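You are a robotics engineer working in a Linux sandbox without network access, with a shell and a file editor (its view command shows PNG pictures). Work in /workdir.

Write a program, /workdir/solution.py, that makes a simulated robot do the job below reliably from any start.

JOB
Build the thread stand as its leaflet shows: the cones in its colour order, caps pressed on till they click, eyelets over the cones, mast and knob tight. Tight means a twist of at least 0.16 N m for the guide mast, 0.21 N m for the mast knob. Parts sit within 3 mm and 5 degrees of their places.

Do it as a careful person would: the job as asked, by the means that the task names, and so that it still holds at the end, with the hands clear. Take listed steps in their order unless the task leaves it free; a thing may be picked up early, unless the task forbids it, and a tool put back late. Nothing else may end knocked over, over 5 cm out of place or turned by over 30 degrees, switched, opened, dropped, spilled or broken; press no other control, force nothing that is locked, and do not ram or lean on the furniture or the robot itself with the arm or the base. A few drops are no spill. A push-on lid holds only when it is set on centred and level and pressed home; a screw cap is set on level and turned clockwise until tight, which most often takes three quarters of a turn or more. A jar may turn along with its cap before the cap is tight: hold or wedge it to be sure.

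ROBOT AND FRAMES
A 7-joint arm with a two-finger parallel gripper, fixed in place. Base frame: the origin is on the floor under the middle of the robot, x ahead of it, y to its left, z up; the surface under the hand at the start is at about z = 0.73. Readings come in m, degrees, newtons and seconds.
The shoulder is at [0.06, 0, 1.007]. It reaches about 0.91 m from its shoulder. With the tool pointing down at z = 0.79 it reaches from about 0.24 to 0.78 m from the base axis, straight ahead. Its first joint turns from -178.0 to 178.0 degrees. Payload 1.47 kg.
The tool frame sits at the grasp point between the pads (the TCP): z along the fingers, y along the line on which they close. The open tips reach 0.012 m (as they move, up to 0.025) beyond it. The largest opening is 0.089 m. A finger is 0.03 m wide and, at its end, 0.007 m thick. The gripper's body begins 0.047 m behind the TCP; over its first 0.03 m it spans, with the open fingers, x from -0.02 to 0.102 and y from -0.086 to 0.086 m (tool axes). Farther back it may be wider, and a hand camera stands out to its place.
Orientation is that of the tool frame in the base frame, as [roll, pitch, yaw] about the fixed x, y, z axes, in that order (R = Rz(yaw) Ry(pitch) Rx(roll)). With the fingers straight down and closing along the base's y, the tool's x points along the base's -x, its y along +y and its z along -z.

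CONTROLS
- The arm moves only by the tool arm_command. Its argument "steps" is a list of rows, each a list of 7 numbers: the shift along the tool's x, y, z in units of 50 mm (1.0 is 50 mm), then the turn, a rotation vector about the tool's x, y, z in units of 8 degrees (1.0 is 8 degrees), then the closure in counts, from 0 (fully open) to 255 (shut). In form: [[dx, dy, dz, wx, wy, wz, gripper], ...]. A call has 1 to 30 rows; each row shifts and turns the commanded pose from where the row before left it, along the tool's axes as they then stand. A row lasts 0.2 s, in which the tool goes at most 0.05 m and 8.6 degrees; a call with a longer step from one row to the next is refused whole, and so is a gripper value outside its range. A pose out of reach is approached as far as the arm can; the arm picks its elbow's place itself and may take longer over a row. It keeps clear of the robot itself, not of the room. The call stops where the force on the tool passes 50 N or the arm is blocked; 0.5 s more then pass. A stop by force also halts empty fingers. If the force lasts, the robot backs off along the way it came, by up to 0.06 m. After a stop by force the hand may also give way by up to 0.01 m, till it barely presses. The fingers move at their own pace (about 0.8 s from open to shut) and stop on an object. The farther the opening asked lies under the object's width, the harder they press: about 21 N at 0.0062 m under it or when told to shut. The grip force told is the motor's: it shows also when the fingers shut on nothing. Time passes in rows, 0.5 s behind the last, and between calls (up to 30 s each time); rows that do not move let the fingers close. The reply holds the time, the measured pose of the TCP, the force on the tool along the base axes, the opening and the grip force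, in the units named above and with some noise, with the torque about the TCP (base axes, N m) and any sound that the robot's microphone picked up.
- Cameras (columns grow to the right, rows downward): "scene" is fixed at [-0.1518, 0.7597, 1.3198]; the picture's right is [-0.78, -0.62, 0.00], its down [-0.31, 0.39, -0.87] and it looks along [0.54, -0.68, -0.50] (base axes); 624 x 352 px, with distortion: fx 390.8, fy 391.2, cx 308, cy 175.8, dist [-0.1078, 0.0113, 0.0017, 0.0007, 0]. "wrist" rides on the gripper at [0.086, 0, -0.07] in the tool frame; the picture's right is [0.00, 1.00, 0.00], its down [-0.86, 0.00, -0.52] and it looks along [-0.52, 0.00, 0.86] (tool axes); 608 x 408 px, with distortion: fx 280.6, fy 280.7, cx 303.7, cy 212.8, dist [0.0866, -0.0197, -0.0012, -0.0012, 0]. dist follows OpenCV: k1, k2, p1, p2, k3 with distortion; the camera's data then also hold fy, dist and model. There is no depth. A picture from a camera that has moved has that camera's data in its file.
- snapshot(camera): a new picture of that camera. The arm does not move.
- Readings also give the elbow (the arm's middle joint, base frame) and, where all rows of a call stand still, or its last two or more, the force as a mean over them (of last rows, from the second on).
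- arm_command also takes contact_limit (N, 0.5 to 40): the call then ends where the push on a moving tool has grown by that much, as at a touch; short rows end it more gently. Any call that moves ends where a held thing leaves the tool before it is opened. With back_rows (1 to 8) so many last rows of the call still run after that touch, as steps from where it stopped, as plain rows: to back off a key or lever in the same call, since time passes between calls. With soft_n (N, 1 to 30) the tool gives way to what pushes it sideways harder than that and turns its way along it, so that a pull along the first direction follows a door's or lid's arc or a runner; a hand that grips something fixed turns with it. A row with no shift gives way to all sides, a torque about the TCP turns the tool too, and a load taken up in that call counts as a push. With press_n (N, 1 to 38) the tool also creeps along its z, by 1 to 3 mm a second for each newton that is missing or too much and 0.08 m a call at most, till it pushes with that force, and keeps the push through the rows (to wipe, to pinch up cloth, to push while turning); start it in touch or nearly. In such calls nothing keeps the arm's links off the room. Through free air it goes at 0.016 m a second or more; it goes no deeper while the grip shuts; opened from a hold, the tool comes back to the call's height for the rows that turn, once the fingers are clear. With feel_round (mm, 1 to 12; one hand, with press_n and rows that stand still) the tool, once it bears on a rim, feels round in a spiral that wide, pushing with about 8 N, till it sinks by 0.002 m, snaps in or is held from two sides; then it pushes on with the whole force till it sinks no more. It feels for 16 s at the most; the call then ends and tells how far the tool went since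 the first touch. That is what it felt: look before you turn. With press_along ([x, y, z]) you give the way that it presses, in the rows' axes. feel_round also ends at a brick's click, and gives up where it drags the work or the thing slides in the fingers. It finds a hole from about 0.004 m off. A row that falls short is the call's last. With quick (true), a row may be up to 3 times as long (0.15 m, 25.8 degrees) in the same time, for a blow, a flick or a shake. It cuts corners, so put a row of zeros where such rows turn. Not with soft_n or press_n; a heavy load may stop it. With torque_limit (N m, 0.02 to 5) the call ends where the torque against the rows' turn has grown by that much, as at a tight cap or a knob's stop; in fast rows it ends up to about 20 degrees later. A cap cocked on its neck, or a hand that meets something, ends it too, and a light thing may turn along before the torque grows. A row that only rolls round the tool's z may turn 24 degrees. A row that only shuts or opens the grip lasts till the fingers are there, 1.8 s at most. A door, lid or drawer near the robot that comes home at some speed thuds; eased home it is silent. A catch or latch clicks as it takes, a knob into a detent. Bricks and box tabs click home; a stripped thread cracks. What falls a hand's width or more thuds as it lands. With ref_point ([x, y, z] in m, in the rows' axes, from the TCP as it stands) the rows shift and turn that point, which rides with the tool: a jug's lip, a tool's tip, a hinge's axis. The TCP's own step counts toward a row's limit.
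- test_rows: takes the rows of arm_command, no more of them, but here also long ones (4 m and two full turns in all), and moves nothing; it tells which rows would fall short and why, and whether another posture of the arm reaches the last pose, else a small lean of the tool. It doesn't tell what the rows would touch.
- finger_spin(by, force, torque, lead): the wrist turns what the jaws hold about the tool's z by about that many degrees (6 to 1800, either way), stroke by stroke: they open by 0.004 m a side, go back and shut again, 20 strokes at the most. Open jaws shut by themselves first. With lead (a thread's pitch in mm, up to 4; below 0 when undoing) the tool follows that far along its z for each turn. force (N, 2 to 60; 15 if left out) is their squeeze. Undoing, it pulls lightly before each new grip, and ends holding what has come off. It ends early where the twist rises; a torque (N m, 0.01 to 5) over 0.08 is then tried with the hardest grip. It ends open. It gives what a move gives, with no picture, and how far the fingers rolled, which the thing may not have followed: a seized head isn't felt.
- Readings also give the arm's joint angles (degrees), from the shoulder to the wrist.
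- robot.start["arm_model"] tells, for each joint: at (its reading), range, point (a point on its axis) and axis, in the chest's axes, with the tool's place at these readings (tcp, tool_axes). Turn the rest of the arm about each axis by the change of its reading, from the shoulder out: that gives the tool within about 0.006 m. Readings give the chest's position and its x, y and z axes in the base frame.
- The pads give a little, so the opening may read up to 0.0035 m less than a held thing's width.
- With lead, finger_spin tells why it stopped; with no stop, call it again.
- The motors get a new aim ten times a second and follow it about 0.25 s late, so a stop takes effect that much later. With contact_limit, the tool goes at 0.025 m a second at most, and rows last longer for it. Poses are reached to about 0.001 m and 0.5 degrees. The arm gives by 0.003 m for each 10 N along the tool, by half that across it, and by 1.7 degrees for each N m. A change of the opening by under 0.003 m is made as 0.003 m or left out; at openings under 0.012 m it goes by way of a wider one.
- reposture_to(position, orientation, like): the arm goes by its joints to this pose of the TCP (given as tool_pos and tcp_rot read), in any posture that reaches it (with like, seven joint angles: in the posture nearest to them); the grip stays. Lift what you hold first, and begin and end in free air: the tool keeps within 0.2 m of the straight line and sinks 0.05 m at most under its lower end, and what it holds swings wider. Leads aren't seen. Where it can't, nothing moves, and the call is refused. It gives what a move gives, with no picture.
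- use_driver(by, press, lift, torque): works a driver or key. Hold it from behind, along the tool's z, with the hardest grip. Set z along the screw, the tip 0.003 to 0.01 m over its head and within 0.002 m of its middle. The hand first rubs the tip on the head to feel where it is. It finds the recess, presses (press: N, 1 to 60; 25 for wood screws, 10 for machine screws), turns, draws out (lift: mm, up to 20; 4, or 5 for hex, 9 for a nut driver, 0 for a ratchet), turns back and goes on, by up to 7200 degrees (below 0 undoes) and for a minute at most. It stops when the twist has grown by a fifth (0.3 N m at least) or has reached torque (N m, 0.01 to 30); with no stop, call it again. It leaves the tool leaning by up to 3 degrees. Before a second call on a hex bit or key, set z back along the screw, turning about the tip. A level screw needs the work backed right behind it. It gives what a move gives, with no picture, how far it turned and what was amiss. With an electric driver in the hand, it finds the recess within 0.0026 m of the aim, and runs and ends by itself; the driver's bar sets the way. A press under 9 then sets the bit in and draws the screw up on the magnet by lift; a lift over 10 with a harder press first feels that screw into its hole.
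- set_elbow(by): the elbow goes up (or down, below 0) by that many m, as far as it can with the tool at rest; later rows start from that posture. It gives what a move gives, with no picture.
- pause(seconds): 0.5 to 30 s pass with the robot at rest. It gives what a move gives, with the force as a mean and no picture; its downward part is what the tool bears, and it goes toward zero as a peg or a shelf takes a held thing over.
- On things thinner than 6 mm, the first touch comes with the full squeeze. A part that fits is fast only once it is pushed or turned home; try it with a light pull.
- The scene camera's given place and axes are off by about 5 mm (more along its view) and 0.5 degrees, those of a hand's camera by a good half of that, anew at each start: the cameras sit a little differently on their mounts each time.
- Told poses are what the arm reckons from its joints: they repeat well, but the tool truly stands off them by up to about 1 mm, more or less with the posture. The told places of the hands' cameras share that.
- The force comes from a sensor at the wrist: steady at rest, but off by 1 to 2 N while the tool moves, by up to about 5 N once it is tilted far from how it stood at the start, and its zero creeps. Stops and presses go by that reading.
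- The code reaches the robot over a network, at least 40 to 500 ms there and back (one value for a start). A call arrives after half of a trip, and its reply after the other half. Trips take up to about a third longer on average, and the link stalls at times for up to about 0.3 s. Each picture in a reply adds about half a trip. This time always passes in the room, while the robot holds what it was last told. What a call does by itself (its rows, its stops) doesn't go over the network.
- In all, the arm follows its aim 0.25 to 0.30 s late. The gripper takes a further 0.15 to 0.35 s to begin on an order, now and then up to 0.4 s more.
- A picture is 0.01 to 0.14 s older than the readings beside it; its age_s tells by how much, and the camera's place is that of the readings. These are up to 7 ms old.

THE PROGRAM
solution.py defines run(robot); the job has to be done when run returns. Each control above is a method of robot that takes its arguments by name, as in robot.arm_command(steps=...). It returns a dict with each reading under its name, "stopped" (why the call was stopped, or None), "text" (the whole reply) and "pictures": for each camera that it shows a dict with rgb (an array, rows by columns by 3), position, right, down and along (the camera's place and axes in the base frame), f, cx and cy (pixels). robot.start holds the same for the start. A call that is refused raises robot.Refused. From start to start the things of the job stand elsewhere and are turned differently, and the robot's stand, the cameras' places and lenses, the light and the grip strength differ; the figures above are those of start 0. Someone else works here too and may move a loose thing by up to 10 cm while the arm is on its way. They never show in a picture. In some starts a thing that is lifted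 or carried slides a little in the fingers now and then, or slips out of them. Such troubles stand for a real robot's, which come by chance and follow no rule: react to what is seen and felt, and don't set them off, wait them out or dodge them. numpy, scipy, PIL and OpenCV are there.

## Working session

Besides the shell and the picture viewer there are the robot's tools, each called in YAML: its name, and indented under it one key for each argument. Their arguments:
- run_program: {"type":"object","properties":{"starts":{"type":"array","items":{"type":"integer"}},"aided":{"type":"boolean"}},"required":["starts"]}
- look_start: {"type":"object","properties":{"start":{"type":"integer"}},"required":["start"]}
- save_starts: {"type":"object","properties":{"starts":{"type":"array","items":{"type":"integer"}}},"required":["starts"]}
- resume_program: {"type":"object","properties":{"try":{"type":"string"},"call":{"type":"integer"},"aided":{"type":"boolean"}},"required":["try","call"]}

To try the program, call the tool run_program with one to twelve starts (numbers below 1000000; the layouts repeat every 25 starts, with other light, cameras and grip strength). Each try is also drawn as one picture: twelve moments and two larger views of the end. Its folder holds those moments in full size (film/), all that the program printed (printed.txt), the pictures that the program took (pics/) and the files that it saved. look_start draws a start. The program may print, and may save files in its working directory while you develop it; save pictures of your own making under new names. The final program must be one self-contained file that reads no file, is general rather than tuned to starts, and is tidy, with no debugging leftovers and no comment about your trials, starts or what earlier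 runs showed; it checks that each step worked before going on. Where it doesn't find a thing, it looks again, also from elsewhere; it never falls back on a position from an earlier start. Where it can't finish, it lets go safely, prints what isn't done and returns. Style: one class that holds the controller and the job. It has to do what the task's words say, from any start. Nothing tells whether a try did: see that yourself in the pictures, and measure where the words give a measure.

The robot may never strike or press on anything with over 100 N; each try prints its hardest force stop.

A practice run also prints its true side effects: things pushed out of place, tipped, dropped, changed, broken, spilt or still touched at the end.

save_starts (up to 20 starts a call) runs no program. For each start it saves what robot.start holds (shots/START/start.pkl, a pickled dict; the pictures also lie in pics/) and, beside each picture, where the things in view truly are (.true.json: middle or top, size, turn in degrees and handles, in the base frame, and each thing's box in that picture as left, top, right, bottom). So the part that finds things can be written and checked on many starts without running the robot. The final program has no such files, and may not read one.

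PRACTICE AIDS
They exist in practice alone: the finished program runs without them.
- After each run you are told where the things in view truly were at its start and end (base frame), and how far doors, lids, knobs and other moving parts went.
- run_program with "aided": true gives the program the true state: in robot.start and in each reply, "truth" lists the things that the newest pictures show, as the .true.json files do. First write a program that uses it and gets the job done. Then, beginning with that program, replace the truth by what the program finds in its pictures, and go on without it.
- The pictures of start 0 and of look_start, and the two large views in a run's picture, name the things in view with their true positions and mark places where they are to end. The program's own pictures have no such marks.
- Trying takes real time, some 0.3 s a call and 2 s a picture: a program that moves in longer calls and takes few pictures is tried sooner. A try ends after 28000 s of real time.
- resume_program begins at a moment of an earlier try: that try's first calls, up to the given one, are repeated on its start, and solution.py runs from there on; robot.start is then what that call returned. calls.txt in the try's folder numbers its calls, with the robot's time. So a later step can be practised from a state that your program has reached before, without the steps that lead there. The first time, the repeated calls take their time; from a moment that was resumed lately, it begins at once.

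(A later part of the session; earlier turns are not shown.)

run_program:
  starts: [1,9,10,13,14,15,16,19,21,23,24,2]
  aided: true

```text
start 1: the program ran to its end; ended at 996 s after 569 calls; force stops 0; side effects: none; picture: runs/018_start1/film.png
truly, at the start (base frame, m): spool pin middle [0.506, 0.363, 0.81], turned -45.0 degrees; cone seat middle [0.499, 0.28, 0.751], turned 134.0 degrees; red thread cone middle [0.103, 0.626, 0.791], turned -45.0 degrees; spool pin middle [0.539, 0.331, 0.81], turned -45.0 degrees; cone seat middle [0.712, 0.271, 0.742], turned -179.0 degrees; yellow thread cone middle [0.128, 0.803, 0.791], turned -136.0 degrees; spool pin middle [0.571, 0.298, 0.81], turned -45.0 degrees; cone seat middle [0.371, 0.201, 0.751], turned 34.0 degrees; blue thread cone middle [0.166, 0.696, 0.791], turned -45.0 degrees; spool pin middle [0.604, 0.266, 0.81], turned -45.0 degrees; cone seat middle [0.448, 0.049, 0.751], turned -135.0 degrees; green thread cone middle [0.035, 0.671, 0.791], turned -148.0 degrees; thread guide middle [0.217, 0.359, 0.761], turned -45.0 degrees; spool cap middle [-0.045, 0.645, 0.748], turned 83.0 degrees; spool cap middle [0.003, 0.511, 0.748], turned 179.0 degrees; spool cap middle [-0.097, 0.581, 0.748], turned 35.0 degrees
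truly, at the end (base frame, m): cone seat middle [0.29, 0.484, 0.776], turned 153.0 degrees; red thread cone middle [0.236, 0.539, 0.82], turned -62.0 degrees; cone seat middle [0.396, 0.377, 0.776], turned -145.0 degrees; yellow thread cone middle [0.291, 0.485, 0.82], turned 149.0 degrees; cone seat middle [0.236, 0.538, 0.776], turned 77.0 degrees; blue thread cone middle [0.343, 0.432, 0.82], turned -72.0 degrees; cone seat middle [0.343, 0.43, 0.776], turned -75.0 degrees; green thread cone middle [0.397, 0.377, 0.82], turned 149.0 degrees; thread guide middle [0.339, 0.481, 0.946], turned -45.0 degrees; spool cap middle [0.29, 0.485, 0.883], turned 86.0 degrees; spool cap middle [0.396, 0.377, 0.883], turned 131.0 degrees; spool cap middle [0.343, 0.431, 0.883], turned -47.0 degrees; spool cap middle [0.236, 0.538, 0.883], turned -59.0 degrees; guide mast middle [0.359, 0.5, 0.867], turned -19.0 degrees; mast knob middle [0.359, 0.5, 0.967], turned -160.0 degrees; thread stand base middle [0.331, 0.472, 0.757], turned -45.0 degrees
Trying again, as the cap slipped out of the fingers.
The thread stand is built.

start 9: the program ran to its end; ended at 894 s after 456 calls; force stops 0; side effects: none; picture: runs/018_start9/film.png
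truly, at the start (base frame, m): spool pin middle [0.665, -0.101, 0.81], turned -90.0 degrees; cone seat middle [0.607, -0.122, 0.751], turned -3.0 degrees; red thread cone middle [0.511, 0.334, 0.791], turned -128.0 degrees; spool pin middle [0.665, -0.147, 0.81], turned -90.0 degrees; cone seat middle [0.738, -0.319, 0.742], turned 136.0 degrees; yellow thread cone middle [0.66, 0.47, 0.791], turned -90.0 degrees; spool pin middle [0.665, -0.193, 0.81], turned -90.0 degrees; cone seat middle [0.598, -0.285, 0.751], turned -148.0 degrees; blue thread cone middle [0.66, 0.375, 0.791], turned -90.0 degrees; spool pin middle [0.665, -0.239, 0.81], turned -90.0 degrees; cone seat middle [0.484, -0.116, 0.751], turned -158.0 degrees; green thread cone middle [0.565, 0.465, 0.791], turned -90.0 degrees; thread guide middle [0.457, 0.1, 0.761], turned -90.0 degrees; spool cap middle [0.4, 0.272, 0.748], turned -92.0 degrees; spool cap middle [0.443, 0.402, 0.748], turned 17.0 degrees; spool cap middle [0.505, 0.413, 0.748], turned 37.0 degrees
truly, at the end (base frame, m): spool pin middle [0.488, 0.307, 0.742], turned -1.0 degrees; cone seat middle [0.673, -0.37, 0.751], turned -4.0 degrees; red thread cone middle [0.586, 0.088, 0.791], turned -129.0 degrees; spool pin middle [0.729, -0.401, 0.81], turned -88.0 degrees; cone seat middle [0.815, -0.336, 0.742], turned 141.0 degrees; yellow thread cone middle [0.738, 0.221, 0.791], turned -91.0 degrees; spool pin middle [0.727, -0.447, 0.81], turned -87.0 degrees; cone seat middle [0.66, -0.533, 0.751], turned -149.0 degrees; blue thread cone middle [0.736, 0.126, 0.791], turned -91.0 degrees; spool pin middle [0.726, -0.493, 0.81], turned -87.0 degrees; cone seat middle [0.55, -0.361, 0.751], turned -159.0 degrees; green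 thread cone middle [0.643, 0.218, 0.791], turned -91.0 degrees; thread guide middle [0.528, -0.145, 0.761], turned -91.0 degrees; spool cap middle [0.474, 0.028, 0.748], turned -93.0 degrees; spool cap middle [0.519, 0.157, 0.748], turned 16.0 degrees; spool cap middle [0.582, 0.167, 0.748], turned 36.0 degrees
Trying again, as the pin would not go on.
A part could not be put back, as the pin slipped out of the fingers.
Trying again, as the pin is not where it was.
There is no way to take the pin as it lies.
Trying again, as the pin is not where it was.
Trying again, as the pin is not where it was.
Trying again, as the fingers met something above the pin.
Trying again, as the fingers met something above the pin.
Trying again, as the arm was stopped: stopped in row 1: the held thing left the tool; the commanded pose is now the measured one.
There is no way to take the pin as it lies.
Trying again, as the pin is not where it was.
Stopped, as the pin could not be fitted. Not fitted: red, yellow, blue, green, cap, cap, cap, cap, knob, guide, seat, seat, seat, seat, pin, pin, pin

start 10: the program ran to its end; ended at 1233 s after 647 calls; force stops 0; side effects: none; picture: runs/018_start10/film.png
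truly, at the start (base frame, m): spool pin middle [0.648, 0.293, 0.81], turned -45.0 degrees; cone seat middle [0.598, 0.209, 0.751], turned -45.0 degrees; red thread cone middle [0.251, 0.504, 0.791], turned -12.0 degrees; spool pin middle [0.68, 0.26, 0.81], turned -45.0 degrees; cone seat middle [0.786, 0.132, 0.751], turned 58.0 degrees; yellow thread cone middle [0.24, 0.693, 0.791], turned -45.0 degrees; spool pin middle [0.713, 0.228, 0.81], turned -45.0 degrees; cone seat middle [0.525, 0.097, 0.751], turned -88.0 degrees; blue thread cone middle [0.308, 0.626, 0.791], turned -45.0 degrees; spool pin middle [0.745, 0.195, 0.81], turned -45.0 degrees; cone seat middle [0.586, 0.001, 0.751], turned -107.0 degrees; green thread cone middle [0.177, 0.622, 0.791], turned -45.0 degrees; thread guide middle [0.359, 0.288, 0.761], turned -45.0 degrees; spool cap middle [0.185, 0.419, 0.748], turned 57.0 degrees; spool cap middle [0.127, 0.591, 0.748], turned 122.0 degrees; spool cap middle [0.132, 0.511, 0.748], turned -45.0 degrees
truly, at the end (base frame, m): spool pin middle [0.377, 0.467, 0.815], turned -18.0 degrees; cone seat middle [0.419, 0.319, 0.765], turned -34.0 degrees; red thread cone middle [0.251, 0.504, 0.791], turned -12.0 degrees; spool pin middle [0.431, 0.414, 0.815], turned 16.0 degrees; cone seat middle [0.485, 0.36, 0.776], turned -178.0 degrees; yellow thread cone middle [0.24, 0.693, 0.791], turned -45.0 degrees; spool pin middle [0.538, 0.306, 0.815], turned -32.0 degrees; cone seat middle [0.43, 0.414, 0.776], turned -23.0 degrees; blue thread cone middle [0.308, 0.626, 0.791], turned -45.0 degrees; spool pin middle [0.484, 0.36, 0.815], turned 9.0 degrees; cone seat middle [0.377, 0.468, 0.776], turned -50.0 degrees; green thread cone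 middle [0.177, 0.622, 0.791], turned -45.0 degrees; thread guide middle [0.359, 0.288, 0.761], turned -45.0 degrees; spool cap middle [0.185, 0.419, 0.748], turned 58.0 degrees; spool cap middle [0.127, 0.591, 0.748], turned 122.0 degrees; spool cap middle [0.132, 0.511, 0.748], turned -45.0 degrees
Trying again, as the seat slipped out of the fingers.
Trying again, as the seat is not where it was.
Trying again, as the seat is not where it was.
Trying again, as the seat is not where it was.
Trying again, as the seat is not where it was.
Trying again, as the seat is not where it was.
Trying again, as the seat is not where it was.
Trying again, as the seat is not where it was.
Trying again, as the seat is not where it was.
Trying again, as the seat is not where it was.
Trying again, as the seat is not where it was.
Trying again, as the seat is not where it was.
Trying again, as the seat is not where it was.
Trying again, as the seat is not where it was.
Trying again, as the seat is not where it was.
Trying again, as the seat is not where it was.
Stopped, as the seat could not be fitted. Not fitted: red, yellow, blue, green, cap, cap, cap, cap, knob, guide, seat

start 13: the program ran to its end; ended at 1104 s after 606 calls; force stops 0; side effects: none; picture: runs/018_start13/film.png
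truly, at the start (base frame, m): spool pin middle [0.615, -0.101, 0.81], turned -90.0 degrees; cone seat middle [0.42, -0.221, 0.751], turned 49.0 degrees; red thread cone middle [0.463, 0.366, 0.791], turned -80.0 degrees; spool pin middle [0.615, -0.147, 0.81], turned -90.0 degrees; cone seat middle [0.54, -0.154, 0.751], turned -112.0 degrees; yellow thread cone middle [0.61, 0.47, 0.791], turned -90.0 degrees; spool pin middle [0.615, -0.193, 0.81], turned -90.0 degrees; cone seat middle [0.439, -0.114, 0.751], turned 43.0 degrees; blue thread cone middle [0.61, 0.375, 0.791], turned -90.0 degrees; spool pin middle [0.615, -0.239, 0.81], turned -90.0 degrees; cone seat middle [0.517, -0.347, 0.746], turned 137.0 degrees; green thread cone middle [0.531, 0.451, 0.791], turned -10.0 degrees; thread guide middle [0.407, 0.1, 0.761], turned -90.0 degrees; spool cap middle [0.33, 0.213, 0.744], turned -175.0 degrees; spool cap middle [0.385, 0.333, 0.748], turned -168.0 degrees; spool cap middle [0.405, 0.418, 0.748], turned -90.0 degrees
truly, at the end (base frame, m): cone seat middle [0.547, 0.063, 0.776], turned 76.0 degrees; red thread cone middle [0.547, 0.215, 0.82], turned -100.0 degrees; cone seat middle [0.547, 0.214, 0.776], turned -66.0 degrees; yellow thread cone middle [0.546, 0.138, 0.82], turned -120.0 degrees; cone seat middle [0.547, 0.139, 0.776], turned -178.0 degrees; blue thread cone middle [0.548, 0.064, 0.82], turned 169.0 degrees; cone seat middle [0.547, -0.013, 0.776], turned 174.0 degrees; green thread cone middle [0.547, -0.013, 0.82], turned -39.0 degrees; thread guide middle [0.58, 0.1, 0.946], turned -91.0 degrees; spool cap middle [0.548, 0.214, 0.883], turned 176.0 degrees; spool cap middle [0.548, 0.063, 0.883], turned 152.0 degrees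; spool cap middle [0.547, -0.014, 0.883], turned -143.0 degrees; spool cap middle [0.547, 0.138, 0.883], turned -173.0 degrees; guide mast middle [0.607, 0.1, 0.867], turned 158.0 degrees; mast knob middle [0.607, 0.1, 0.967], turned 43.0 degrees; thread stand base middle [0.568, 0.1, 0.757], turned -90.0 degrees
Trying again, as the seat slipped out of the fingers.
Trying again, as the fingers did not close on the seat.
Trying again, as the seat slipped out of the fingers.
The thread stand is built.

start 14: the program ran to its end; ended at 1154 s after 571 calls; force stops 0; side effects: none; picture: runs/018_start14/film.png
truly, at the start (base frame, m): spool pin middle [0.565, -0.151, 0.81], turned -90.0 degrees; cone seat middle [0.633, -0.194, 0.747], turned -167.0 degrees; red thread cone middle [0.425, 0.302, 0.791], turned 143.0 degrees; spool pin middle [0.565, -0.197, 0.81], turned -90.0 degrees; cone seat middle [0.553, -0.395, 0.747], turned 27.0 degrees; yellow thread cone middle [0.56, 0.42, 0.791], turned -90.0 degrees; spool pin middle [0.565, -0.243, 0.81], turned -90.0 degrees; cone seat middle [0.338, -0.162, 0.751], turned 103.0 degrees; blue thread cone middle [0.56, 0.325, 0.791], turned -90.0 degrees; spool pin middle [0.565, -0.289, 0.81], turned -90.0 degrees; cone seat middle [0.391, -0.397, 0.747], turned -94.0 degrees; green thread cone middle [0.368, 0.412, 0.791], turned 175.0 degrees; thread guide middle [0.358, 0.05, 0.761], turned -90.0 degrees; spool cap middle [0.28, -0.015, 0.744], turned 110.0 degrees; spool cap middle [0.318, 0.296, 0.748], turned -167.0 degrees; spool cap middle [0.304, 0.352, 0.748], turned -123.0 degrees
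truly, at the end (base frame, m): cone seat middle [0.496, 0.088, 0.776], turned -161.0 degrees; red thread cone middle [0.497, 0.165, 0.82], turned 130.0 degrees; spool pin middle [0.497, 0.164, 0.815], turned -44.0 degrees; cone seat middle [0.497, -0.064, 0.776], turned 55.0 degrees; yellow thread cone middle [0.495, 0.088, 0.821], turned -115.0 degrees; spool pin middle [0.497, 0.012, 0.815], turned -42.0 degrees; cone seat middle [0.497, 0.165, 0.776], turned 152.0 degrees; blue thread cone middle [0.485, 0.056, 0.91], turned -137.0 degrees; spool pin middle [0.497, -0.064, 0.815], turned -63.0 degrees; cone seat middle [0.496, 0.012, 0.776], turned -5.0 degrees; green thread cone middle [0.368, 0.412, 0.791], turned 175.0 degrees; thread guide middle [0.357, 0.05, 0.761], turned -90.0 degrees; spool cap middle [0.28, -0.015, 0.744], turned 110.0 degrees; spool cap middle [0.318, 0.296, 0.748], turned -167.0 degrees; spool cap middle [0.304, 0.352, 0.748], turned -123.0 degrees; spool cap middle [0.302, 0.408, 0.748], turned -137.0 degrees
Trying again, as the red slipped out of the fingers.
Trying again, as the blue slipped out of the fingers.
Trying again, as the blue is not where it was.
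Trying again, as the blue is not where it was.
Trying again, as the blue is not where it was.
Trying again, as the blue is not where it was.
Trying again, as the blue is not where it was.
Trying again, as the blue is not where it was.
Trying again, as the blue is not where it was.
Stopped, as the blue could not be fitted. Not fitted: blue, green, cap, cap, cap, cap, knob, guide

start 15: the program ran to its end; ended at 1409 s after 720 calls; force stops 0; side effects: none; picture: runs/018_start15/film.png
truly, at the start (base frame, m): spool pin middle [0.577, 0.363, 0.81], turned -45.0 degrees; cone seat middle [0.742, 0.238, 0.751], turned -4.0 degrees; red thread cone middle [0.174, 0.651, 0.791], turned 56.0 degrees; spool pin middle [0.61, 0.331, 0.81], turned -45.0 degrees; cone seat middle [0.689, 0.124, 0.742], turned 148.0 degrees; yellow thread cone middle [0.17, 0.764, 0.791], turned -45.0 degrees; spool pin middle [0.642, 0.298, 0.81], turned -45.0 degrees; cone seat middle [0.489, 0.263, 0.751], turned -141.0 degrees; blue thread cone middle [0.115, 0.558, 0.791], turned 20.0 degrees; spool pin middle [0.675, 0.266, 0.81], turned -45.0 degrees; cone seat middle [0.533, 0.122, 0.751], turned 52.0 degrees; green thread cone middle [0.106, 0.693, 0.791], turned -45.0 degrees; thread guide middle [0.288, 0.359, 0.761], turned -45.0 degrees; spool cap middle [0.176, 0.493, 0.748], turned -120.0 degrees; spool cap middle [-0.018, 0.573, 0.748], turned -136.0 degrees; spool cap middle [0.037, 0.538, 0.748], turned 3.0 degrees
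truly, at the end (base frame, m): cone seat middle [0.468, 0.377, 0.776], turned -10.0 degrees; red thread cone middle [0.307, 0.539, 0.82], turned -31.0 degrees; cone seat middle [0.414, 0.431, 0.776], turned -121.0 degrees; yellow thread cone middle [0.36, 0.484, 0.82], turned -108.0 degrees; cone seat middle [0.307, 0.538, 0.776], turned -106.0 degrees; blue thread cone middle [0.414, 0.432, 0.82], turned -54.0 degrees; cone seat middle [0.36, 0.485, 0.776], turned 78.0 degrees; green thread cone middle [0.467, 0.376, 0.82], turned -64.0 degrees; thread guide middle [0.41, 0.48, 0.946], turned -45.0 degrees; spool cap middle [0.307, 0.539, 0.883], turned -147.0 degrees; spool cap middle [0.36, 0.485, 0.883], turned -129.0 degrees; spool cap middle [0.414, 0.431, 0.883], turned -42.0 degrees; spool cap middle [0.467, 0.377, 0.883], turned 34.0 degrees; guide mast middle [0.429, 0.5, 0.867], turned -29.0 degrees; mast knob middle [0.429, 0.5, 0.967], turned -8.0 degrees; thread stand base middle [0.402, 0.472, 0.757], turned -45.0 degrees
Trying again, as the red slipped out of the fingers.
Trying again, as the red slipped out of the fingers.
Trying again, as the arm fell short of a pose.
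The thread stand is built.

start 16: the program ran to its end; ended at 1143 s after 670 calls; force stops 0; side effects: none; picture: runs/018_start16/film.png
truly, at the start (base frame, m): spool pin middle [0.648, 0.293, 0.81], turned -45.0 degrees; cone seat middle [0.809, 0.108, 0.747], turned 79.0 degrees; red thread cone middle [0.244, 0.555, 0.791], turned -45.0 degrees; spool pin middle [0.68, 0.26, 0.81], turned -45.0 degrees; cone seat middle [0.687, 0.069, 0.751], turned 28.0 degrees; yellow thread cone middle [0.109, 0.556, 0.791], turned -138.0 degrees; spool pin middle [0.713, 0.228, 0.81], turned -45.0 degrees; cone seat middle [0.591, 0.194, 0.751], turned -4.0 degrees; blue thread cone middle [0.308, 0.626, 0.791], turned -45.0 degrees; spool pin middle [0.745, 0.195, 0.81], turned -45.0 degrees; cone seat middle [0.643, -0.014, 0.751], turned 42.0 degrees; green thread cone middle [0.177, 0.622, 0.791], turned -45.0 degrees; thread guide middle [0.359, 0.288, 0.761], turned -45.0 degrees; spool cap middle [0.1, 0.64, 0.744], turned -164.0 degrees; spool cap middle [0.23, 0.479, 0.748], turned 31.0 degrees; spool cap middle [0.162, 0.439, 0.748], turned -71.0 degrees
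truly, at the end (base frame, m): cone seat middle [0.538, 0.307, 0.776], turned -79.0 degrees; red thread cone middle [0.377, 0.469, 0.82], turned -60.0 degrees; cone seat middle [0.431, 0.414, 0.776], turned 87.0 degrees; yellow thread cone middle [0.43, 0.415, 0.82], turned -180.0 degrees; cone seat middle [0.377, 0.468, 0.776], turned 28.0 degrees; blue thread cone middle [0.485, 0.36, 0.82], turned -65.0 degrees; cone seat middle [0.485, 0.36, 0.776], turned 159.0 degrees; green thread cone middle [0.538, 0.306, 0.82], turned -84.0 degrees; thread guide middle [0.48, 0.41, 0.946], turned -45.0 degrees; spool cap middle [0.484, 0.36, 0.883], turned 146.0 degrees; spool cap middle [0.431, 0.414, 0.883], turned 147.0 degrees; spool cap middle [0.538, 0.306, 0.883], turned -111.0 degrees; spool cap middle [0.377, 0.468, 0.883], turned -56.0 degrees; guide mast middle [0.5, 0.429, 0.867], turned -30.0 degrees; mast knob middle [0.5, 0.429, 0.967], turned 143.0 degrees; thread stand base middle [0.472, 0.401, 0.757], turned -45.0 degrees
Trying again, as the seat is not where it was.
Trying again, as the seat slipped out of the fingers.
Trying again, as the cap slipped out of the fingers.
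Trying again, as the cap slipped out of the fingers.
The thread stand is built.

start 19: the program ran to its end; ended at 1078 s after 617 calls; force stops 0; side effects: none; picture: runs/018_start19/film.png
truly, at the start (base frame, m): spool pin middle [0.577, 0.363, 0.81], turned -45.0 degrees; cone seat middle [0.59, 0.25, 0.751], turned -39.0 degrees; red thread cone middle [0.129, 0.605, 0.791], turned -126.0 degrees; spool pin middle [0.61, 0.331, 0.81], turned -45.0 degrees; cone seat middle [0.413, 0.181, 0.751], turned -31.0 degrees; yellow thread cone middle [0.17, 0.764, 0.791], turned -45.0 degrees; spool pin middle [0.642, 0.298, 0.81], turned -45.0 degrees; cone seat middle [0.67, 0.162, 0.751], turned 148.0 degrees; blue thread cone middle [0.237, 0.696, 0.791], turned -45.0 degrees; spool pin middle [0.675, 0.266, 0.81], turned -45.0 degrees; cone seat middle [0.761, 0.253, 0.749], turned -128.0 degrees; green thread cone middle [0.08, 0.678, 0.791], turned 30.0 degrees; thread guide middle [0.288, 0.359, 0.761], turned -45.0 degrees; spool cap middle [0.163, 0.376, 0.744], turned 63.0 degrees; spool cap middle [0.088, 0.522, 0.748], turned 88.0 degrees; spool cap middle [0.05, 0.57, 0.748], turned -119.0 degrees
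truly, at the end (base frame, m): cone seat middle [0.306, 0.539, 0.776], turned -8.0 degrees; red thread cone middle [0.305, 0.539, 0.82], turned -142.0 degrees; cone seat middle [0.414, 0.431, 0.776], turned 2.0 degrees; yellow thread cone middle [0.36, 0.483, 0.82], turned -69.0 degrees; cone seat middle [0.36, 0.484, 0.776], turned 179.0 degrees; blue thread cone middle [0.414, 0.43, 0.82], turned -73.0 degrees; cone seat middle [0.468, 0.377, 0.776], turned -29.0 degrees; green thread cone middle [0.468, 0.377, 0.82], turned -16.0 degrees; thread guide middle [0.41, 0.48, 0.946], turned -44.0 degrees; spool cap middle [0.414, 0.431, 0.883], turned 32.0 degrees; spool cap middle [0.467, 0.377, 0.883], turned 45.0 degrees; spool cap middle [0.306, 0.539, 0.883], turned -155.0 degrees; spool cap middle [0.36, 0.484, 0.883], turned 154.0 degrees; guide mast middle [0.429, 0.5, 0.867], turned -27.0 degrees; mast knob middle [0.429, 0.5, 0.967], turned 2.0 degrees; thread stand base middle [0.401, 0.472, 0.757], turned -45.0 degrees
Trying again, as the cap slipped out of the fingers.
Trying again, as the cap slipped out of the fingers.
The thread stand is built.

start 21: the program ran to its end; ended at 2766 s after 1882 calls; force stops 0; side effects: none; picture: runs/018_start21/film.png
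truly, at the start (base frame, m): spool pin middle [0.565, -0.201, 0.81], turned -90.0 degrees; cone seat middle [0.64, -0.335, 0.742], turned -118.0 degrees; red thread cone middle [0.465, 0.27, 0.791], turned -90.0 degrees; spool pin middle [0.565, -0.247, 0.81], turned -90.0 degrees; cone seat middle [0.501, -0.308, 0.751], turned -63.0 degrees; yellow thread cone middle [0.56, 0.37, 0.791], turned -90.0 degrees; spool pin middle [0.565, -0.293, 0.81], turned -90.0 degrees; cone seat middle [0.516, -0.445, 0.747], turned -16.0 degrees; blue thread cone middle [0.56, 0.275, 0.791], turned -90.0 degrees; spool pin middle [0.565, -0.339, 0.81], turned -90.0 degrees; cone seat middle [0.41, -0.373, 0.751], turned -76.0 degrees; green thread cone middle [0.465, 0.365, 0.791], turned -90.0 degrees; thread guide middle [0.358, 0.0, 0.761], turned -90.0 degrees; spool cap middle [0.437, 0.209, 0.748], turned -80.0 degrees; spool cap middle [0.387, 0.262, 0.748], turned 175.0 degrees; spool cap middle [0.327, 0.328, 0.748], turned 81.0 degrees
truly, at the end (base frame, m): red thread cone middle [0.5, 0.112, 0.82], turned -114.0 degrees; cone seat middle [0.499, 0.112, 0.776], turned -2.0 degrees; yellow thread cone middle [0.499, 0.038, 0.82], turned -141.0 degrees; blue thread cone middle [0.498, -0.041, 0.82], turned -159.0 degrees; green thread cone middle [0.498, -0.116, 0.82], turned -143.0 degrees; thread guide middle [0.47, 0.268, 0.747], turned -24.0 degrees; spool cap middle [0.499, 0.037, 0.883], turned -114.0 degrees; spool cap middle [0.498, -0.115, 0.883], turned 116.0 degrees; spool cap middle [0.499, 0.112, 0.883], turned 44.0 degrees; spool cap middle [0.498, -0.04, 0.883], turned 0.0 degrees; guide mast middle [0.558, -0.001, 0.867], turned 142.0 degrees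; mast knob middle [0.365, -0.231, 0.749], turned -152.0 degrees; thread stand base middle [0.519, -0.001, 0.757], turned -90.0 degrees; thread board middle [0.451, -0.001, 0.747], turned -90.0 degrees
Trying again, as the guide slipped out of the fingers.
Trying again, as the guide would not go on.
Trying again, as the guide would not go on.
Trying again, as the guide would not go on.
Trying again, as the guide would not go on.
Trying again, as the guide would not go on.
Trying again, as the guide would not go on.
Trying again, as the guide would not go on.
Trying again, as the guide would not go on.
Stopped, as the guide could not be fitted. Not fitted: knob, guide

start 23: the program ran to its end; ended at 1429 s after 1048 calls; force stops 0; side effects: none; picture: runs/018_start23/film.png
truly, at the start (base frame, m): spool pin middle [0.577, 0.293, 0.81], turned -45.0 degrees; cone seat middle [0.567, 0.178, 0.751], turned -66.0 degrees; red thread cone middle [0.213, 0.53, 0.791], turned 145.0 degrees; spool pin middle [0.61, 0.26, 0.81], turned -45.0 degrees; cone seat middle [0.789, 0.176, 0.747], turned 143.0 degrees; yellow thread cone middle [0.165, 0.7, 0.791], turned 36.0 degrees; spool pin middle [0.642, 0.228, 0.81], turned -45.0 degrees; cone seat middle [0.424, 0.073, 0.751], turned 121.0 degrees; blue thread cone middle [0.237, 0.626, 0.791], turned -45.0 degrees; spool pin middle [0.675, 0.195, 0.81], turned -45.0 degrees; cone seat middle [0.566, -0.023, 0.751], turned 54.0 degrees; green thread cone middle [0.106, 0.622, 0.791], turned -45.0 degrees; thread guide middle [0.288, 0.288, 0.761], turned -45.0 degrees; spool cap middle [0.165, 0.396, 0.748], turned 15.0 degrees; spool cap middle [0.074, 0.532, 0.748], turned 58.0 degrees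; spool cap middle [0.03, 0.492, 0.748], turned -24.0 degrees
truly, at the end (base frame, m): spool pin middle [0.461, 0.171, 0.745], turned -140.0 degrees; cone seat middle [0.568, 0.21, 0.751], turned -64.0 degrees; red thread cone middle [0.202, 0.55, 0.791], turned 147.0 degrees; spool pin middle [0.297, 0.491, 0.815], turned -9.0 degrees; cone seat middle [0.793, 0.189, 0.742], turned 104.0 degrees; yellow thread cone middle [0.148, 0.719, 0.791], turned 38.0 degrees; spool pin middle [0.641, 0.265, 0.81], turned -9.0 degrees; cone seat middle [0.43, 0.1, 0.751], turned 124.0 degrees; blue thread cone middle [0.222, 0.647, 0.791], turned -43.0 degrees; spool pin middle [0.712, 0.203, 0.745], turned -79.0 degrees; cone seat middle [0.575, 0.012, 0.751], turned 56.0 degrees; green thread cone middle [0.091, 0.639, 0.791], turned -43.0 degrees; thread guide middle [0.286, 0.312, 0.761], turned -43.0 degrees; spool cap middle [0.159, 0.415, 0.748], turned 17.0 degrees; spool cap middle [0.063, 0.548, 0.748], turned 60.0 degrees; spool cap middle [0.02, 0.506, 0.748], turned -21.0 degrees
Trying again, as the pin would not go on.
Trying again, as the pin would not go on.
There is no way to take the pin as it lies.
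Trying again, as the fingers did not close on the pin.
Trying again, as the pin would not go on.
Trying again, as the pin does not sit at its place.
Trying again, as the pin met nothing at its place.
Trying again, as the pin would not go on.
Stopped, as the pin could not be fitted. Not fitted: red, yellow, blue, green, cap, cap, cap, cap, knob, guide, seat, seat, seat, seat, pin, pin

start 24: the program ran to its end; ended at 1053 s after 596 calls; force stops 0; side effects: none; picture: runs/018_start24/film.png
truly, at the start (base frame, m): spool pin middle [0.565, -0.101, 0.81], turned -90.0 degrees; cone seat middle [0.502, -0.166, 0.751], turned 167.0 degrees; red thread cone middle [0.439, 0.352, 0.791], turned 167.0 degrees; spool pin middle [0.565, -0.147, 0.81], turned -90.0 degrees; cone seat middle [0.369, -0.34, 0.747], turned -113.0 degrees; yellow thread cone middle [0.56, 0.47, 0.791], turned -90.0 degrees; spool pin middle [0.565, -0.193, 0.81], turned -90.0 degrees; cone seat middle [0.55, -0.31, 0.751], turned -125.0 degrees; blue thread cone middle [0.56, 0.375, 0.791], turned -90.0 degrees; spool pin middle [0.565, -0.239, 0.81], turned -90.0 degrees; cone seat middle [0.388, -0.142, 0.751], turned -13.0 degrees; green thread cone middle [0.475, 0.438, 0.791], turned 148.0 degrees; thread guide middle [0.357, 0.1, 0.761], turned -90.0 degrees; spool cap middle [0.306, 0.504, 0.748], turned -34.0 degrees; spool cap middle [0.389, 0.465, 0.748], turned -119.0 degrees; spool cap middle [0.307, 0.37, 0.748], turned 15.0 degrees
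truly, at the end (base frame, m): cone seat middle [0.497, 0.214, 0.776], turned -146.0 degrees; red thread cone middle [0.498, 0.214, 0.82], turned 145.0 degrees; cone seat middle [0.497, -0.014, 0.776], turned -68.0 degrees; yellow thread cone middle [0.497, 0.138, 0.82], turned -145.0 degrees; cone seat middle [0.497, 0.062, 0.776], turned -103.0 degrees; blue thread cone middle [0.498, 0.063, 0.82], turned -153.0 degrees; cone seat middle [0.498, 0.138, 0.776], turned 56.0 degrees; green thread cone middle [0.497, -0.014, 0.82], turned 97.0 degrees; thread guide middle [0.53, 0.1, 0.946], turned -90.0 degrees; spool cap middle [0.497, 0.062, 0.883], turned -97.0 degrees; spool cap middle [0.497, 0.214, 0.883], turned -149.0 degrees; spool cap middle [0.497, -0.014, 0.883], turned -41.0 degrees; spool cap middle [0.497, 0.138, 0.883], turned 69.0 degrees; guide mast middle [0.557, 0.1, 0.867], turned -59.0 degrees; mast knob middle [0.557, 0.1, 0.967], turned 116.0 degrees; thread stand base middle [0.518, 0.1, 0.757], turned -90.0 degrees
Trying again, as the cap slipped out of the fingers.
Trying again, as the knob slipped out of the fingers.
The thread stand is built.

start 2: the program ran to its end; ended at 1318 s after 721 calls; force stops 0; side effects: none; picture: runs/018_start2/film.png
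truly, at the start (base frame, m): spool pin middle [0.615, -0.051, 0.81], turned -90.0 degrees; cone seat middle [0.563, -0.288, 0.747], turned -68.0 degrees; red thread cone middle [0.477, 0.436, 0.791], turned 50.0 degrees; spool pin middle [0.615, -0.097, 0.81], turned -90.0 degrees; cone seat middle [0.551, -0.132, 0.751], turned -19.0 degrees; yellow thread cone middle [0.61, 0.52, 0.791], turned -90.0 degrees; spool pin middle [0.615, -0.143, 0.81], turned -90.0 degrees; cone seat middle [0.437, -0.122, 0.751], turned -109.0 degrees; blue thread cone middle [0.61, 0.425, 0.791], turned -90.0 degrees; spool pin middle [0.615, -0.189, 0.81], turned -90.0 degrees; cone seat middle [0.383, -0.213, 0.751], turned 140.0 degrees; green thread cone middle [0.515, 0.515, 0.791], turned -90.0 degrees; thread guide middle [0.407, 0.15, 0.761], turned -90.0 degrees; spool cap middle [0.403, 0.546, 0.748], turned -92.0 degrees; spool cap middle [0.352, 0.472, 0.748], turned 29.0 degrees; spool cap middle [0.405, 0.468, 0.748], turned -90.0 degrees
truly, at the end (base frame, m): cone seat middle [0.548, 0.036, 0.776], turned -42.0 degrees; red thread cone middle [0.545, 0.266, 0.82], turned -175.0 degrees; cone seat middle [0.547, 0.189, 0.776], turned -56.0 degrees; yellow thread cone middle [0.546, 0.189, 0.82], turned -129.0 degrees; cone seat middle [0.546, 0.265, 0.776], turned -51.0 degrees; blue thread cone middle [0.546, 0.113, 0.82], turned -123.0 degrees; cone seat middle [0.547, 0.113, 0.776], turned -161.0 degrees; green thread cone middle [0.547, 0.037, 0.82], turned -126.0 degrees; thread guide middle [0.55, 0.153, 0.773], turned -90.0 degrees; spool cap middle [0.547, 0.189, 0.883], turned -115.0 degrees; spool cap middle [0.547, 0.112, 0.883], turned -49.0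 degrees; spool cap middle [0.546, 0.265, 0.883], turned -117.0 degrees; spool cap middle [0.547, 0.036, 0.883], turned -126.0 degrees; guide mast middle [0.607, 0.15, 0.867], turned -59.0 degrees; mast knob middle [0.71, -0.201, 0.74], turned 111.0 degrees; thread stand base middle [0.568, 0.15, 0.757], turned -90.0 degrees
Trying again, as the red slipped out of the fingers.
Trying again, as the guide slipped out of the fingers.
Trying again, as the guide is not where it was.
Trying again, as the guide is not where it was.
Trying again, as the guide is not where it was.
Trying again, as the guide is not where it was.
Trying again, as the guide is not where it was.
Trying again, as the guide is not where it was.
Stopped, as the guide could not be fitted. Not fitted: knob, guide
```

```bash
cd /workdir; ls; wc -l src/*.py; cat dbg/cfg.json; ls -d */ | head -50; cat lg.sh; cat mk.sh
```

```text
__pycache__
cal0.py
dbg
dev.py
ev.pk
ev.py
lg.sh
m0.npy
meas.py
mk.sh
mounts.pk
pics
runs
sheet.py
shots
solution.py
src
src_013
src_017
start0
t1.py
t10.py
t11.py
t12.py
t13.py
t2.py
t20.py
t21.py
t22.py
t23.py
t24.py
t25.py
t3.py
t30.py
t31.py
t32.py
t33.py
t34.py
t35.py
t36.py
t37.py
t38.py
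t4.py
t5.py
t6.py
t7.py
t8.py
t9.py
top.log
tv.py
v
vis.py
  238 src/a_head.py
  474 src/b_vision.py
   99 src/c_arm.py
  860 src/d_job.py
 1671 total
{"resume":{},"drops":{"1":{"mast":1,"cap":1},"9":{"pin":2},"10":{"pin":1,"seat":1},"13":{"seat":2},"14":{"cone":2},"15":{"cone":2},"16":{"cap":2},"19":{"cap":2},"21":{"guide":1},"23":{"knob":1,"seat":1},"24":{"knob":1,"cap":1},"2":{"cone":1,"guide":1}}}
__pycache__/
dbg/
pics/
runs/
shots/
src/
src_013/
src_017/
start0/
v/
#!/bin/bash
# usage: lg.sh run pattern [from] [to]
awk -v a=${3:-0} -v b=${4:-99999} '$1+0>=a && $1+0<=b' runs/$1/log.txt | grep -E "$2" | sed -E 's/ +/ /g; s/\[ /[/g; s/ \]/]/g; s/off\(tool\)/off/; s/ cpu [0-9.]+$//' | cut -c1-${W:-170}
#!/bin/sh
cd /workdir
if [ "$1" = final ]; then cat src/*.py > solution.py; else cat src/*.py dbg/z_debug.py > solution.py; fi
python3 -m py_compile solution.py && wc -l solution.py
```

```bash
cd /workdir; cat src/a_head.py
```

```text
"""Builds the thread stand as its leaflet shows.

Lengths are in mm, angles in degrees and forces in N. A pose is a pair (position, rotation matrix).
Parts are found by matching the outlines of their known shapes to pictures of the wrist camera.
"""
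from types import SimpleNamespace as Record

import cv2
import numpy as np
from scipy.spatial.transform import Rotation

UP = np.array([0.0, 0.0, 1.0])
TOOL_DOWN = np.diag([-1.0, 1.0, -1.0])

CAMERA = np.array([86.0, 0.0, -70.0])
SHOULDER = np.array([60.0, 0.0, 0.0])

TABLE_Z = 730.0
MAT_THICKNESS = 9.0
BASE_THICKNESS = 25.0
HOLES = [np.array([0.0, y, 0.0]) for y in (114, 38, -38, -114)]
STUD = np.array([60.0, 0.0, 0.0])
COLOURS = ('red', 'yellow', 'blue', 'green')

# Hue of each paint as (log R/G, log G/B), and the saturation below which a pixel is not that paint.
HUES = {'red': (1.0, 0.02, 0.08), 'yellow': (0.27, 0.96, 0.28), 'blue': (-0.42, -0.91, 0.05),
        'green': (-0.82, 0.57, 0.06), 'orange': (0.73, 0.68, 0.27)}

# What a mark looks like, going outward: paint ends, paint begins, a dark hole ends, anything changes, nothing does.
PAINT, INLAY, HOLE, ANY, PLAIN = range(5)
# The edges of a turned body: a rim or a wall against the background, or a crease between two faces.
RIM, WALL, CREASE = range(3)


# ---------------------------------------------------------------- geometry

def unit(v):
    return v / np.maximum(np.linalg.norm(v, axis=-1, keepdims=True), 1e-9)


def turned(vector):
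    """Rotation matrix (or matrices) of a rotation vector in degrees."""
    return Rotation.from_rotvec(vector, degrees=True).as_matrix()


def angle_between(a, b):
    return np.degrees(np.arccos(np.clip(np.sum(unit(a) * unit(b), -1), -1, 1)))


def heading(v):
    return np.degrees(np.arctan2(v[..., 1], v[..., 0]))


def compose(a, b):
    return a[0] + a[1] @ b[0], a[1] @ b[1]


def inverse(a):
    return -a[1].T @ a[0], a[1].T


def placed(pose, points):
    return pose[0] + np.asarray(points, float) @ pose[1].T


def lifted(pose, height):
    return pose[0] + np.multiply.outer(height, UP), pose[1]


def spun(pose, angles):
    """A pose turned about its own z axis by each of these angles."""
    return np.tile(pose[0], (len(angles), 1)), pose[1] @ turned(np.multiply.outer(angles, UP))


def rotation_vector(rotation):
    return Rotation.from_matrix(rotation).as_rotvec(degrees=True)


def wrapped(angle):
    return (angle + 180) % 360 - 180


def box_points(low, high, step):
    """Points on the surface of a box."""
    axes = [np.linspace(a, b, int(np.ceil(abs(b - a) / step)) + 1) for a, b in zip(low, high)]
    grid = np.stack(np.meshgrid(*axes), -1).reshape(-1, 3)
    return grid[((grid == low) | (grid == high)).any(1)]


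# ---------------------------------------------------------------- shapes

def ring(centre, radius, face=1, kind=HOLE, weight=2.0, count=16):
    """Edge marks (point, tangent, outward, facing, length, kind) round a circle that faces up or down."""
    t = np.arange(count) * 2 * np.pi / count
    out = np.c_[np.cos(t), np.sin(t), 0 * t]
    rest = np.tile([0, 0, face, weight * 2 * np.pi * radius / count, kind], (count, 1))
    return np.c_[centre + radius * out, np.cross(UP, out), out, rest]


def border(corners, kind, count, weight=1.0):
    """Edge marks along a flat polygon whose corners run counter-clockwise."""
    corners = np.array(corners, float)
    face = unit(np.cross(corners[1] - corners[0], corners[2] - corners[1]))
    marks = []
    for a, b in zip(corners, np.roll(corners, -1, 0)):
        rest = np.r_[unit(b - a), np.cross(unit(b - a), face), face, weight * np.linalg.norm(b - a) / count, kind]
        marks += [np.r_[a + (b - a) * (k + 0.5) / count, rest] for k in range(count)]
    return np.array(marks)


def lathe_samples(profile, creases):
    """Places where a turned body can show an edge, as rows of z, radius, angle (or the side, on a wall), the
    sort of edge, length, and the normals (radial, axial) of the faces below and above."""
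    rows = []
    line = np.array([(profile[0][0], 0), *profile, (profile[-1][0], 0)], float)
    along = np.diff(line, axis=0)
    normals = unit(along * [1, -1])
    for (z, r), below, above, (dz, dr) in zip(line[1:-1], normals, normals[1:], along[1:]):
        sorts = [RIM] * bool(below[0] * above[1] - below[1] * above[0] > 0.15) + [CREASE] * (z in creases)
        count = 2 * int(np.clip(r, 6, 14))
        rows += [(z, r, (k + 0.5) * 2 * np.pi / count, sort, 2 * np.pi * r / count, *below, *above)
                 for k in range(count) for sort in sorts]
        count = int(np.sqrt(dz) + 0.3) if dz > 4 else 0
        rows += [(z + dz * (k + 0.5) / count, r + dr * (k + 0.5) / count, side, WALL, dz / count, *above, *above)
                 for k in range(count) for side in (-1, 1)]
    return np.array(rows)


def lathe_points(profile, step):
    points = []
    line = np.array([(profile[0][0], 0), *profile, (profile[-1][0], 0)], float)
    for a, b in zip(line, line[1:]):
        for z, r in np.linspace(a, b, int(np.linalg.norm(b - a) / step) + 2):
            t = np.linspace(0, 2 * np.pi, int(2 * np.pi * r / step) + 3)[1:]
            points.append(np.c_[r * np.cos(t), r * np.sin(t), z + 0 * t])
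    return np.vstack(points)


def make_shape(paint, profile=None, marks=(), boxes=(), solid=None, fuzz=0.0, creases=(), painted=np.inf):
    """A rigid thing: a turned body about its z axis, painted up to some height, further edge marks, and boxes
    that take up room."""
    solid = solid or profile
    dense, sparse = (np.vstack([lathe_points(solid, step) if solid else np.zeros((0, 3))] +
                               [box_points(low, high, step) for low, high in boxes]) for step in (1.4, 6))
    length = solid[-1][0] if solid else 0.0
    return Record(paint=paint, profile=profile, samples=lathe_samples(profile, creases) if profile else None,
                  marks=np.vstack([np.zeros((0, 14)), *marks]), dense=dense, sparse=sparse, length=length,
                  middle=UP * length / 2, radius=max(r for _, r in solid) if solid else 0.0, fuzz=fuzz,
                  painted=-np.inf if paint == 'steel' else painted)


def altered(shape, **changes):
    return Record(**{**vars(shape), **changes})


def rectangle(x0, x1, y, z=0.0):
    return [(x0, -y, z), (x1, -y, z), (x1, y, z), (x0, y, z)]


def cone_shape(colour):
    winding = [(9.5, 27.2), (92.5, 19.2), (96, 16.5), (96.1, 11), (104, 11)]
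    return make_shape(colour, [(6, 24), *winding], [ring(UP * 104, 6.7), ring(UP * 3, 20, -1, INLAY, 0.5)],
                      solid=[(0, 20), *winding], fuzz=3.0, creases=(96.1, 104), painted=96)


SHAPES = {
    'mast': make_shape('steel', [(0, 13), (15, 13), (21, 8), (144, 8), (144, 13), (173, 13), (173, 6), (189.5, 6),
                                 (189.5, 4), (204.7, 4), (206, 2.8)], creases=(15, 21, 173, 206)),
    'pin': make_shape('steel', [(0, 5), (1, 6), (141, 6), (142, 5)],
                      [ring(UP * 142, 4.9, 1, ANY, 2, 12), ring(UP * 0, 4.9, -1, ANY, 2, 12)]),
    'seat': make_shape('white', [(0, 28), (4, 28), (4, 17), (24, 13)], [ring(UP * 24, 6.5), ring(UP * 0, 6.5, -1)]),
    'cap': make_shape('orange', [(0, 13.9), (15.2, 13.9), (18, 11.1)],
                      [ring(UP * 0, 6, -1), ring(UP * 0, 13.9, -1, ANY, 0.4), ring(UP * 15.2, 13.9, 1, ANY, 0.4),
                       ring(UP * 18, 6, 1, PLAIN, 1, 8)]),
    'knob': make_shape('red', [(6, 15), (19.5, 15), (22, 9.5)],
                       [ring(UP * 3, 10, -1, INLAY, 1), ring(UP * 19.5, 15, 1, ANY, 0.4), ring(UP * 21, 9, 1, PLAIN, 1, 8)],
                       solid=[(0, 10), (6, 10), (6, 15), (19.5, 15), (22, 9.5)]),
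    'guide': make_shape('white', [(0, 14), (20, 14)],
                        [ring(UP * 20, 6.3), *(ring(hole + [-60, 0, 13], 5.75, 1, INLAY, 1, 12) for hole in HOLES),
                         border(rectangle(-69, -51, 128.3, 12.4), PAINT, 8, 0.2)],
                        [((-69, -128, 0), (-51, 128, 13)), ((-51, -8, 0), (-12, 8, 13))]),
    **{colour: cone_shape(colour) for colour in COLOURS}}
# From close by, every crease shows, while a part in the hand's shadow hardly shows its paint.
CLOSE_SHAPES = {
    **SHAPES,
    'pin': make_shape('steel', SHAPES['pin'].profile, [ring(UP * 142, 4.9, 1, ANY, 3, 28), ring(UP * 0, 4.9, -1, ANY, 3, 28)]),
    'seat': make_shape('white', SHAPES['seat'].profile, SHAPES['seat'].marks, creases=(0, 4, 24)),
    'cap': make_shape('orange', SHAPES['cap'].profile, [ring(UP * 0, 6, -1)], creases=(0, 15.2, 18)),
    'knob': make_shape('red', [(0, 10), (6, 10), *SHAPES['knob'].profile], [ring(UP * 0, 4, -1)], creases=(0, 6, 19.5, 22))}
BASE = make_shape('steel', marks=[ring(hole, 6.1, count=24) for hole in HOLES])
PLATE = make_shape('steel', marks=[border(rectangle(-38, 78, 152), ANY, 12)], boxes=[((-38, -152, -1), (78, 152, 0))])
MAT_EDGE = make_shape('grey', marks=[border(rectangle(-1, 0, 125), PAINT, 40)[40:80]])

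PIN_END = make_shape('steel', [(118, 6), (141, 6), (142, 5)], [ring(UP * 142, 4.9, 1, ANY, 2, 12)])

# The leaflet leans back from its lower edge. Its picture of the finished stand shows the cones in this patch.
LEAFLET_CONES = np.array([(0.491 * up, y, 0.871 * up + 3) for up in range(26, 58) for y in range(40, 166)])
LEAFLET = make_shape('white', marks=[border([(0, 212, 3), (0, -212, 3), (147, -212, 264), (147, 212, 264)], PAINT, 16)],
                     boxes=[((x, -214, 1.78 * x + 12), (x + 3, 214, 1.78 * x + 13)) for x in range(-2, 147, 3)] +
                     [((147, -214, 274), (220, 214, 275))])

# What the parts stand in or lie on at first, from the mat up.
GUIDE_REST = 12.0
STANDS = {'pin': box_points((-15, -23, 24), (15, 23, 25), 1.4), 'mast': box_points((-24, -24, 15), (24, 24, 16), 1.4),
          'guide': np.vstack([box_points((x0, y - w, 0), (x1, y + w, GUIDE_REST), 1.4)
                              for x0, x1, y, w in ((-19, 19, 0, 20), (-80, -40, 75, 5), (-80, -40, -75, 5))])}


def hold(point, width, bite):
    """A place to grip a part: the point between the pads, the width there, and how far the fingertips reach past it."""
    return Record(point=np.array(point, float) if np.ndim(point) else UP * point, width=width, bite=bite)


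def handling(holds, leans, rim, entered, home, hover=40, guide_in=0, push=8):
    """The holds of a part, of which the first is for fitting it, and how far the hand may lean then. How it is
    fitted, as heights of its foot over the base: where it meets its counterpart, where it is surely on, and where
    it ends."""
    return Record(holds=holds, leans=leans, rim=rim, entered=entered, home=home, hover=hover, guide_in=guide_in, push=push)


SLIGHT_LEANS = (0, -10, 10, -20, -30)
STEEP_LEANS = SLIGHT_LEANS + (-40, -50, -60)
ANY_LEAN = np.arange(-180, 180, 6.0)
HANDLING = {
    'mast': handling([hold(158, 26, 15), hold(120, 16, 10), hold(80, 16, 10)], (0,), rim=12, entered=7.5, home=0, push=6),
    'pin': handling([hold(119, 12, 23), hold(95, 12, 12), hold(71, 12, 12)], STEEP_LEANS, rim=0, entered=-7, home=-20, push=6),
    'seat': handling([hold(16, 32, 10), hold(2, 56, 9)], SLIGHT_LEANS, rim=122, entered=90, home=0, hover=70, push=4),
    **dict.fromkeys(COLOURS, handling([hold(86, 42, 12), hold(50, 47, 12), hold(20, 53, 12)], STEEP_LEANS, rim=122,
                                      entered=30, home=4, hover=25, push=4)),
    'cap': handling([hold(10, 28, 8)], SLIGHT_LEANS, rim=122, entered=115, home=110, push=6),
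    'guide': handling([hold((-30.5, 0, 7), 16, 5)], (0, -10, 10, -20, 20), rim=189, entered=177, home=173, hover=50,
                      guide_in=17, push=4),
    'knob': handling([hold(14, 30, 7.5)], (0,), rim=206, entered=202.5, home=193)}

THREAD_PITCH = 1.25
# Twists to try in turn: the fingers of a weak gripper slip before the first. All are more than the job asks.
TWISTS = {'mast': (0.34, 0.28, 0.22), 'knob': (0.40, 0.33, 0.27)}
KNOB_FREE_TURN = 2040  # The knob runs this far before it begins to clamp the guide.
```

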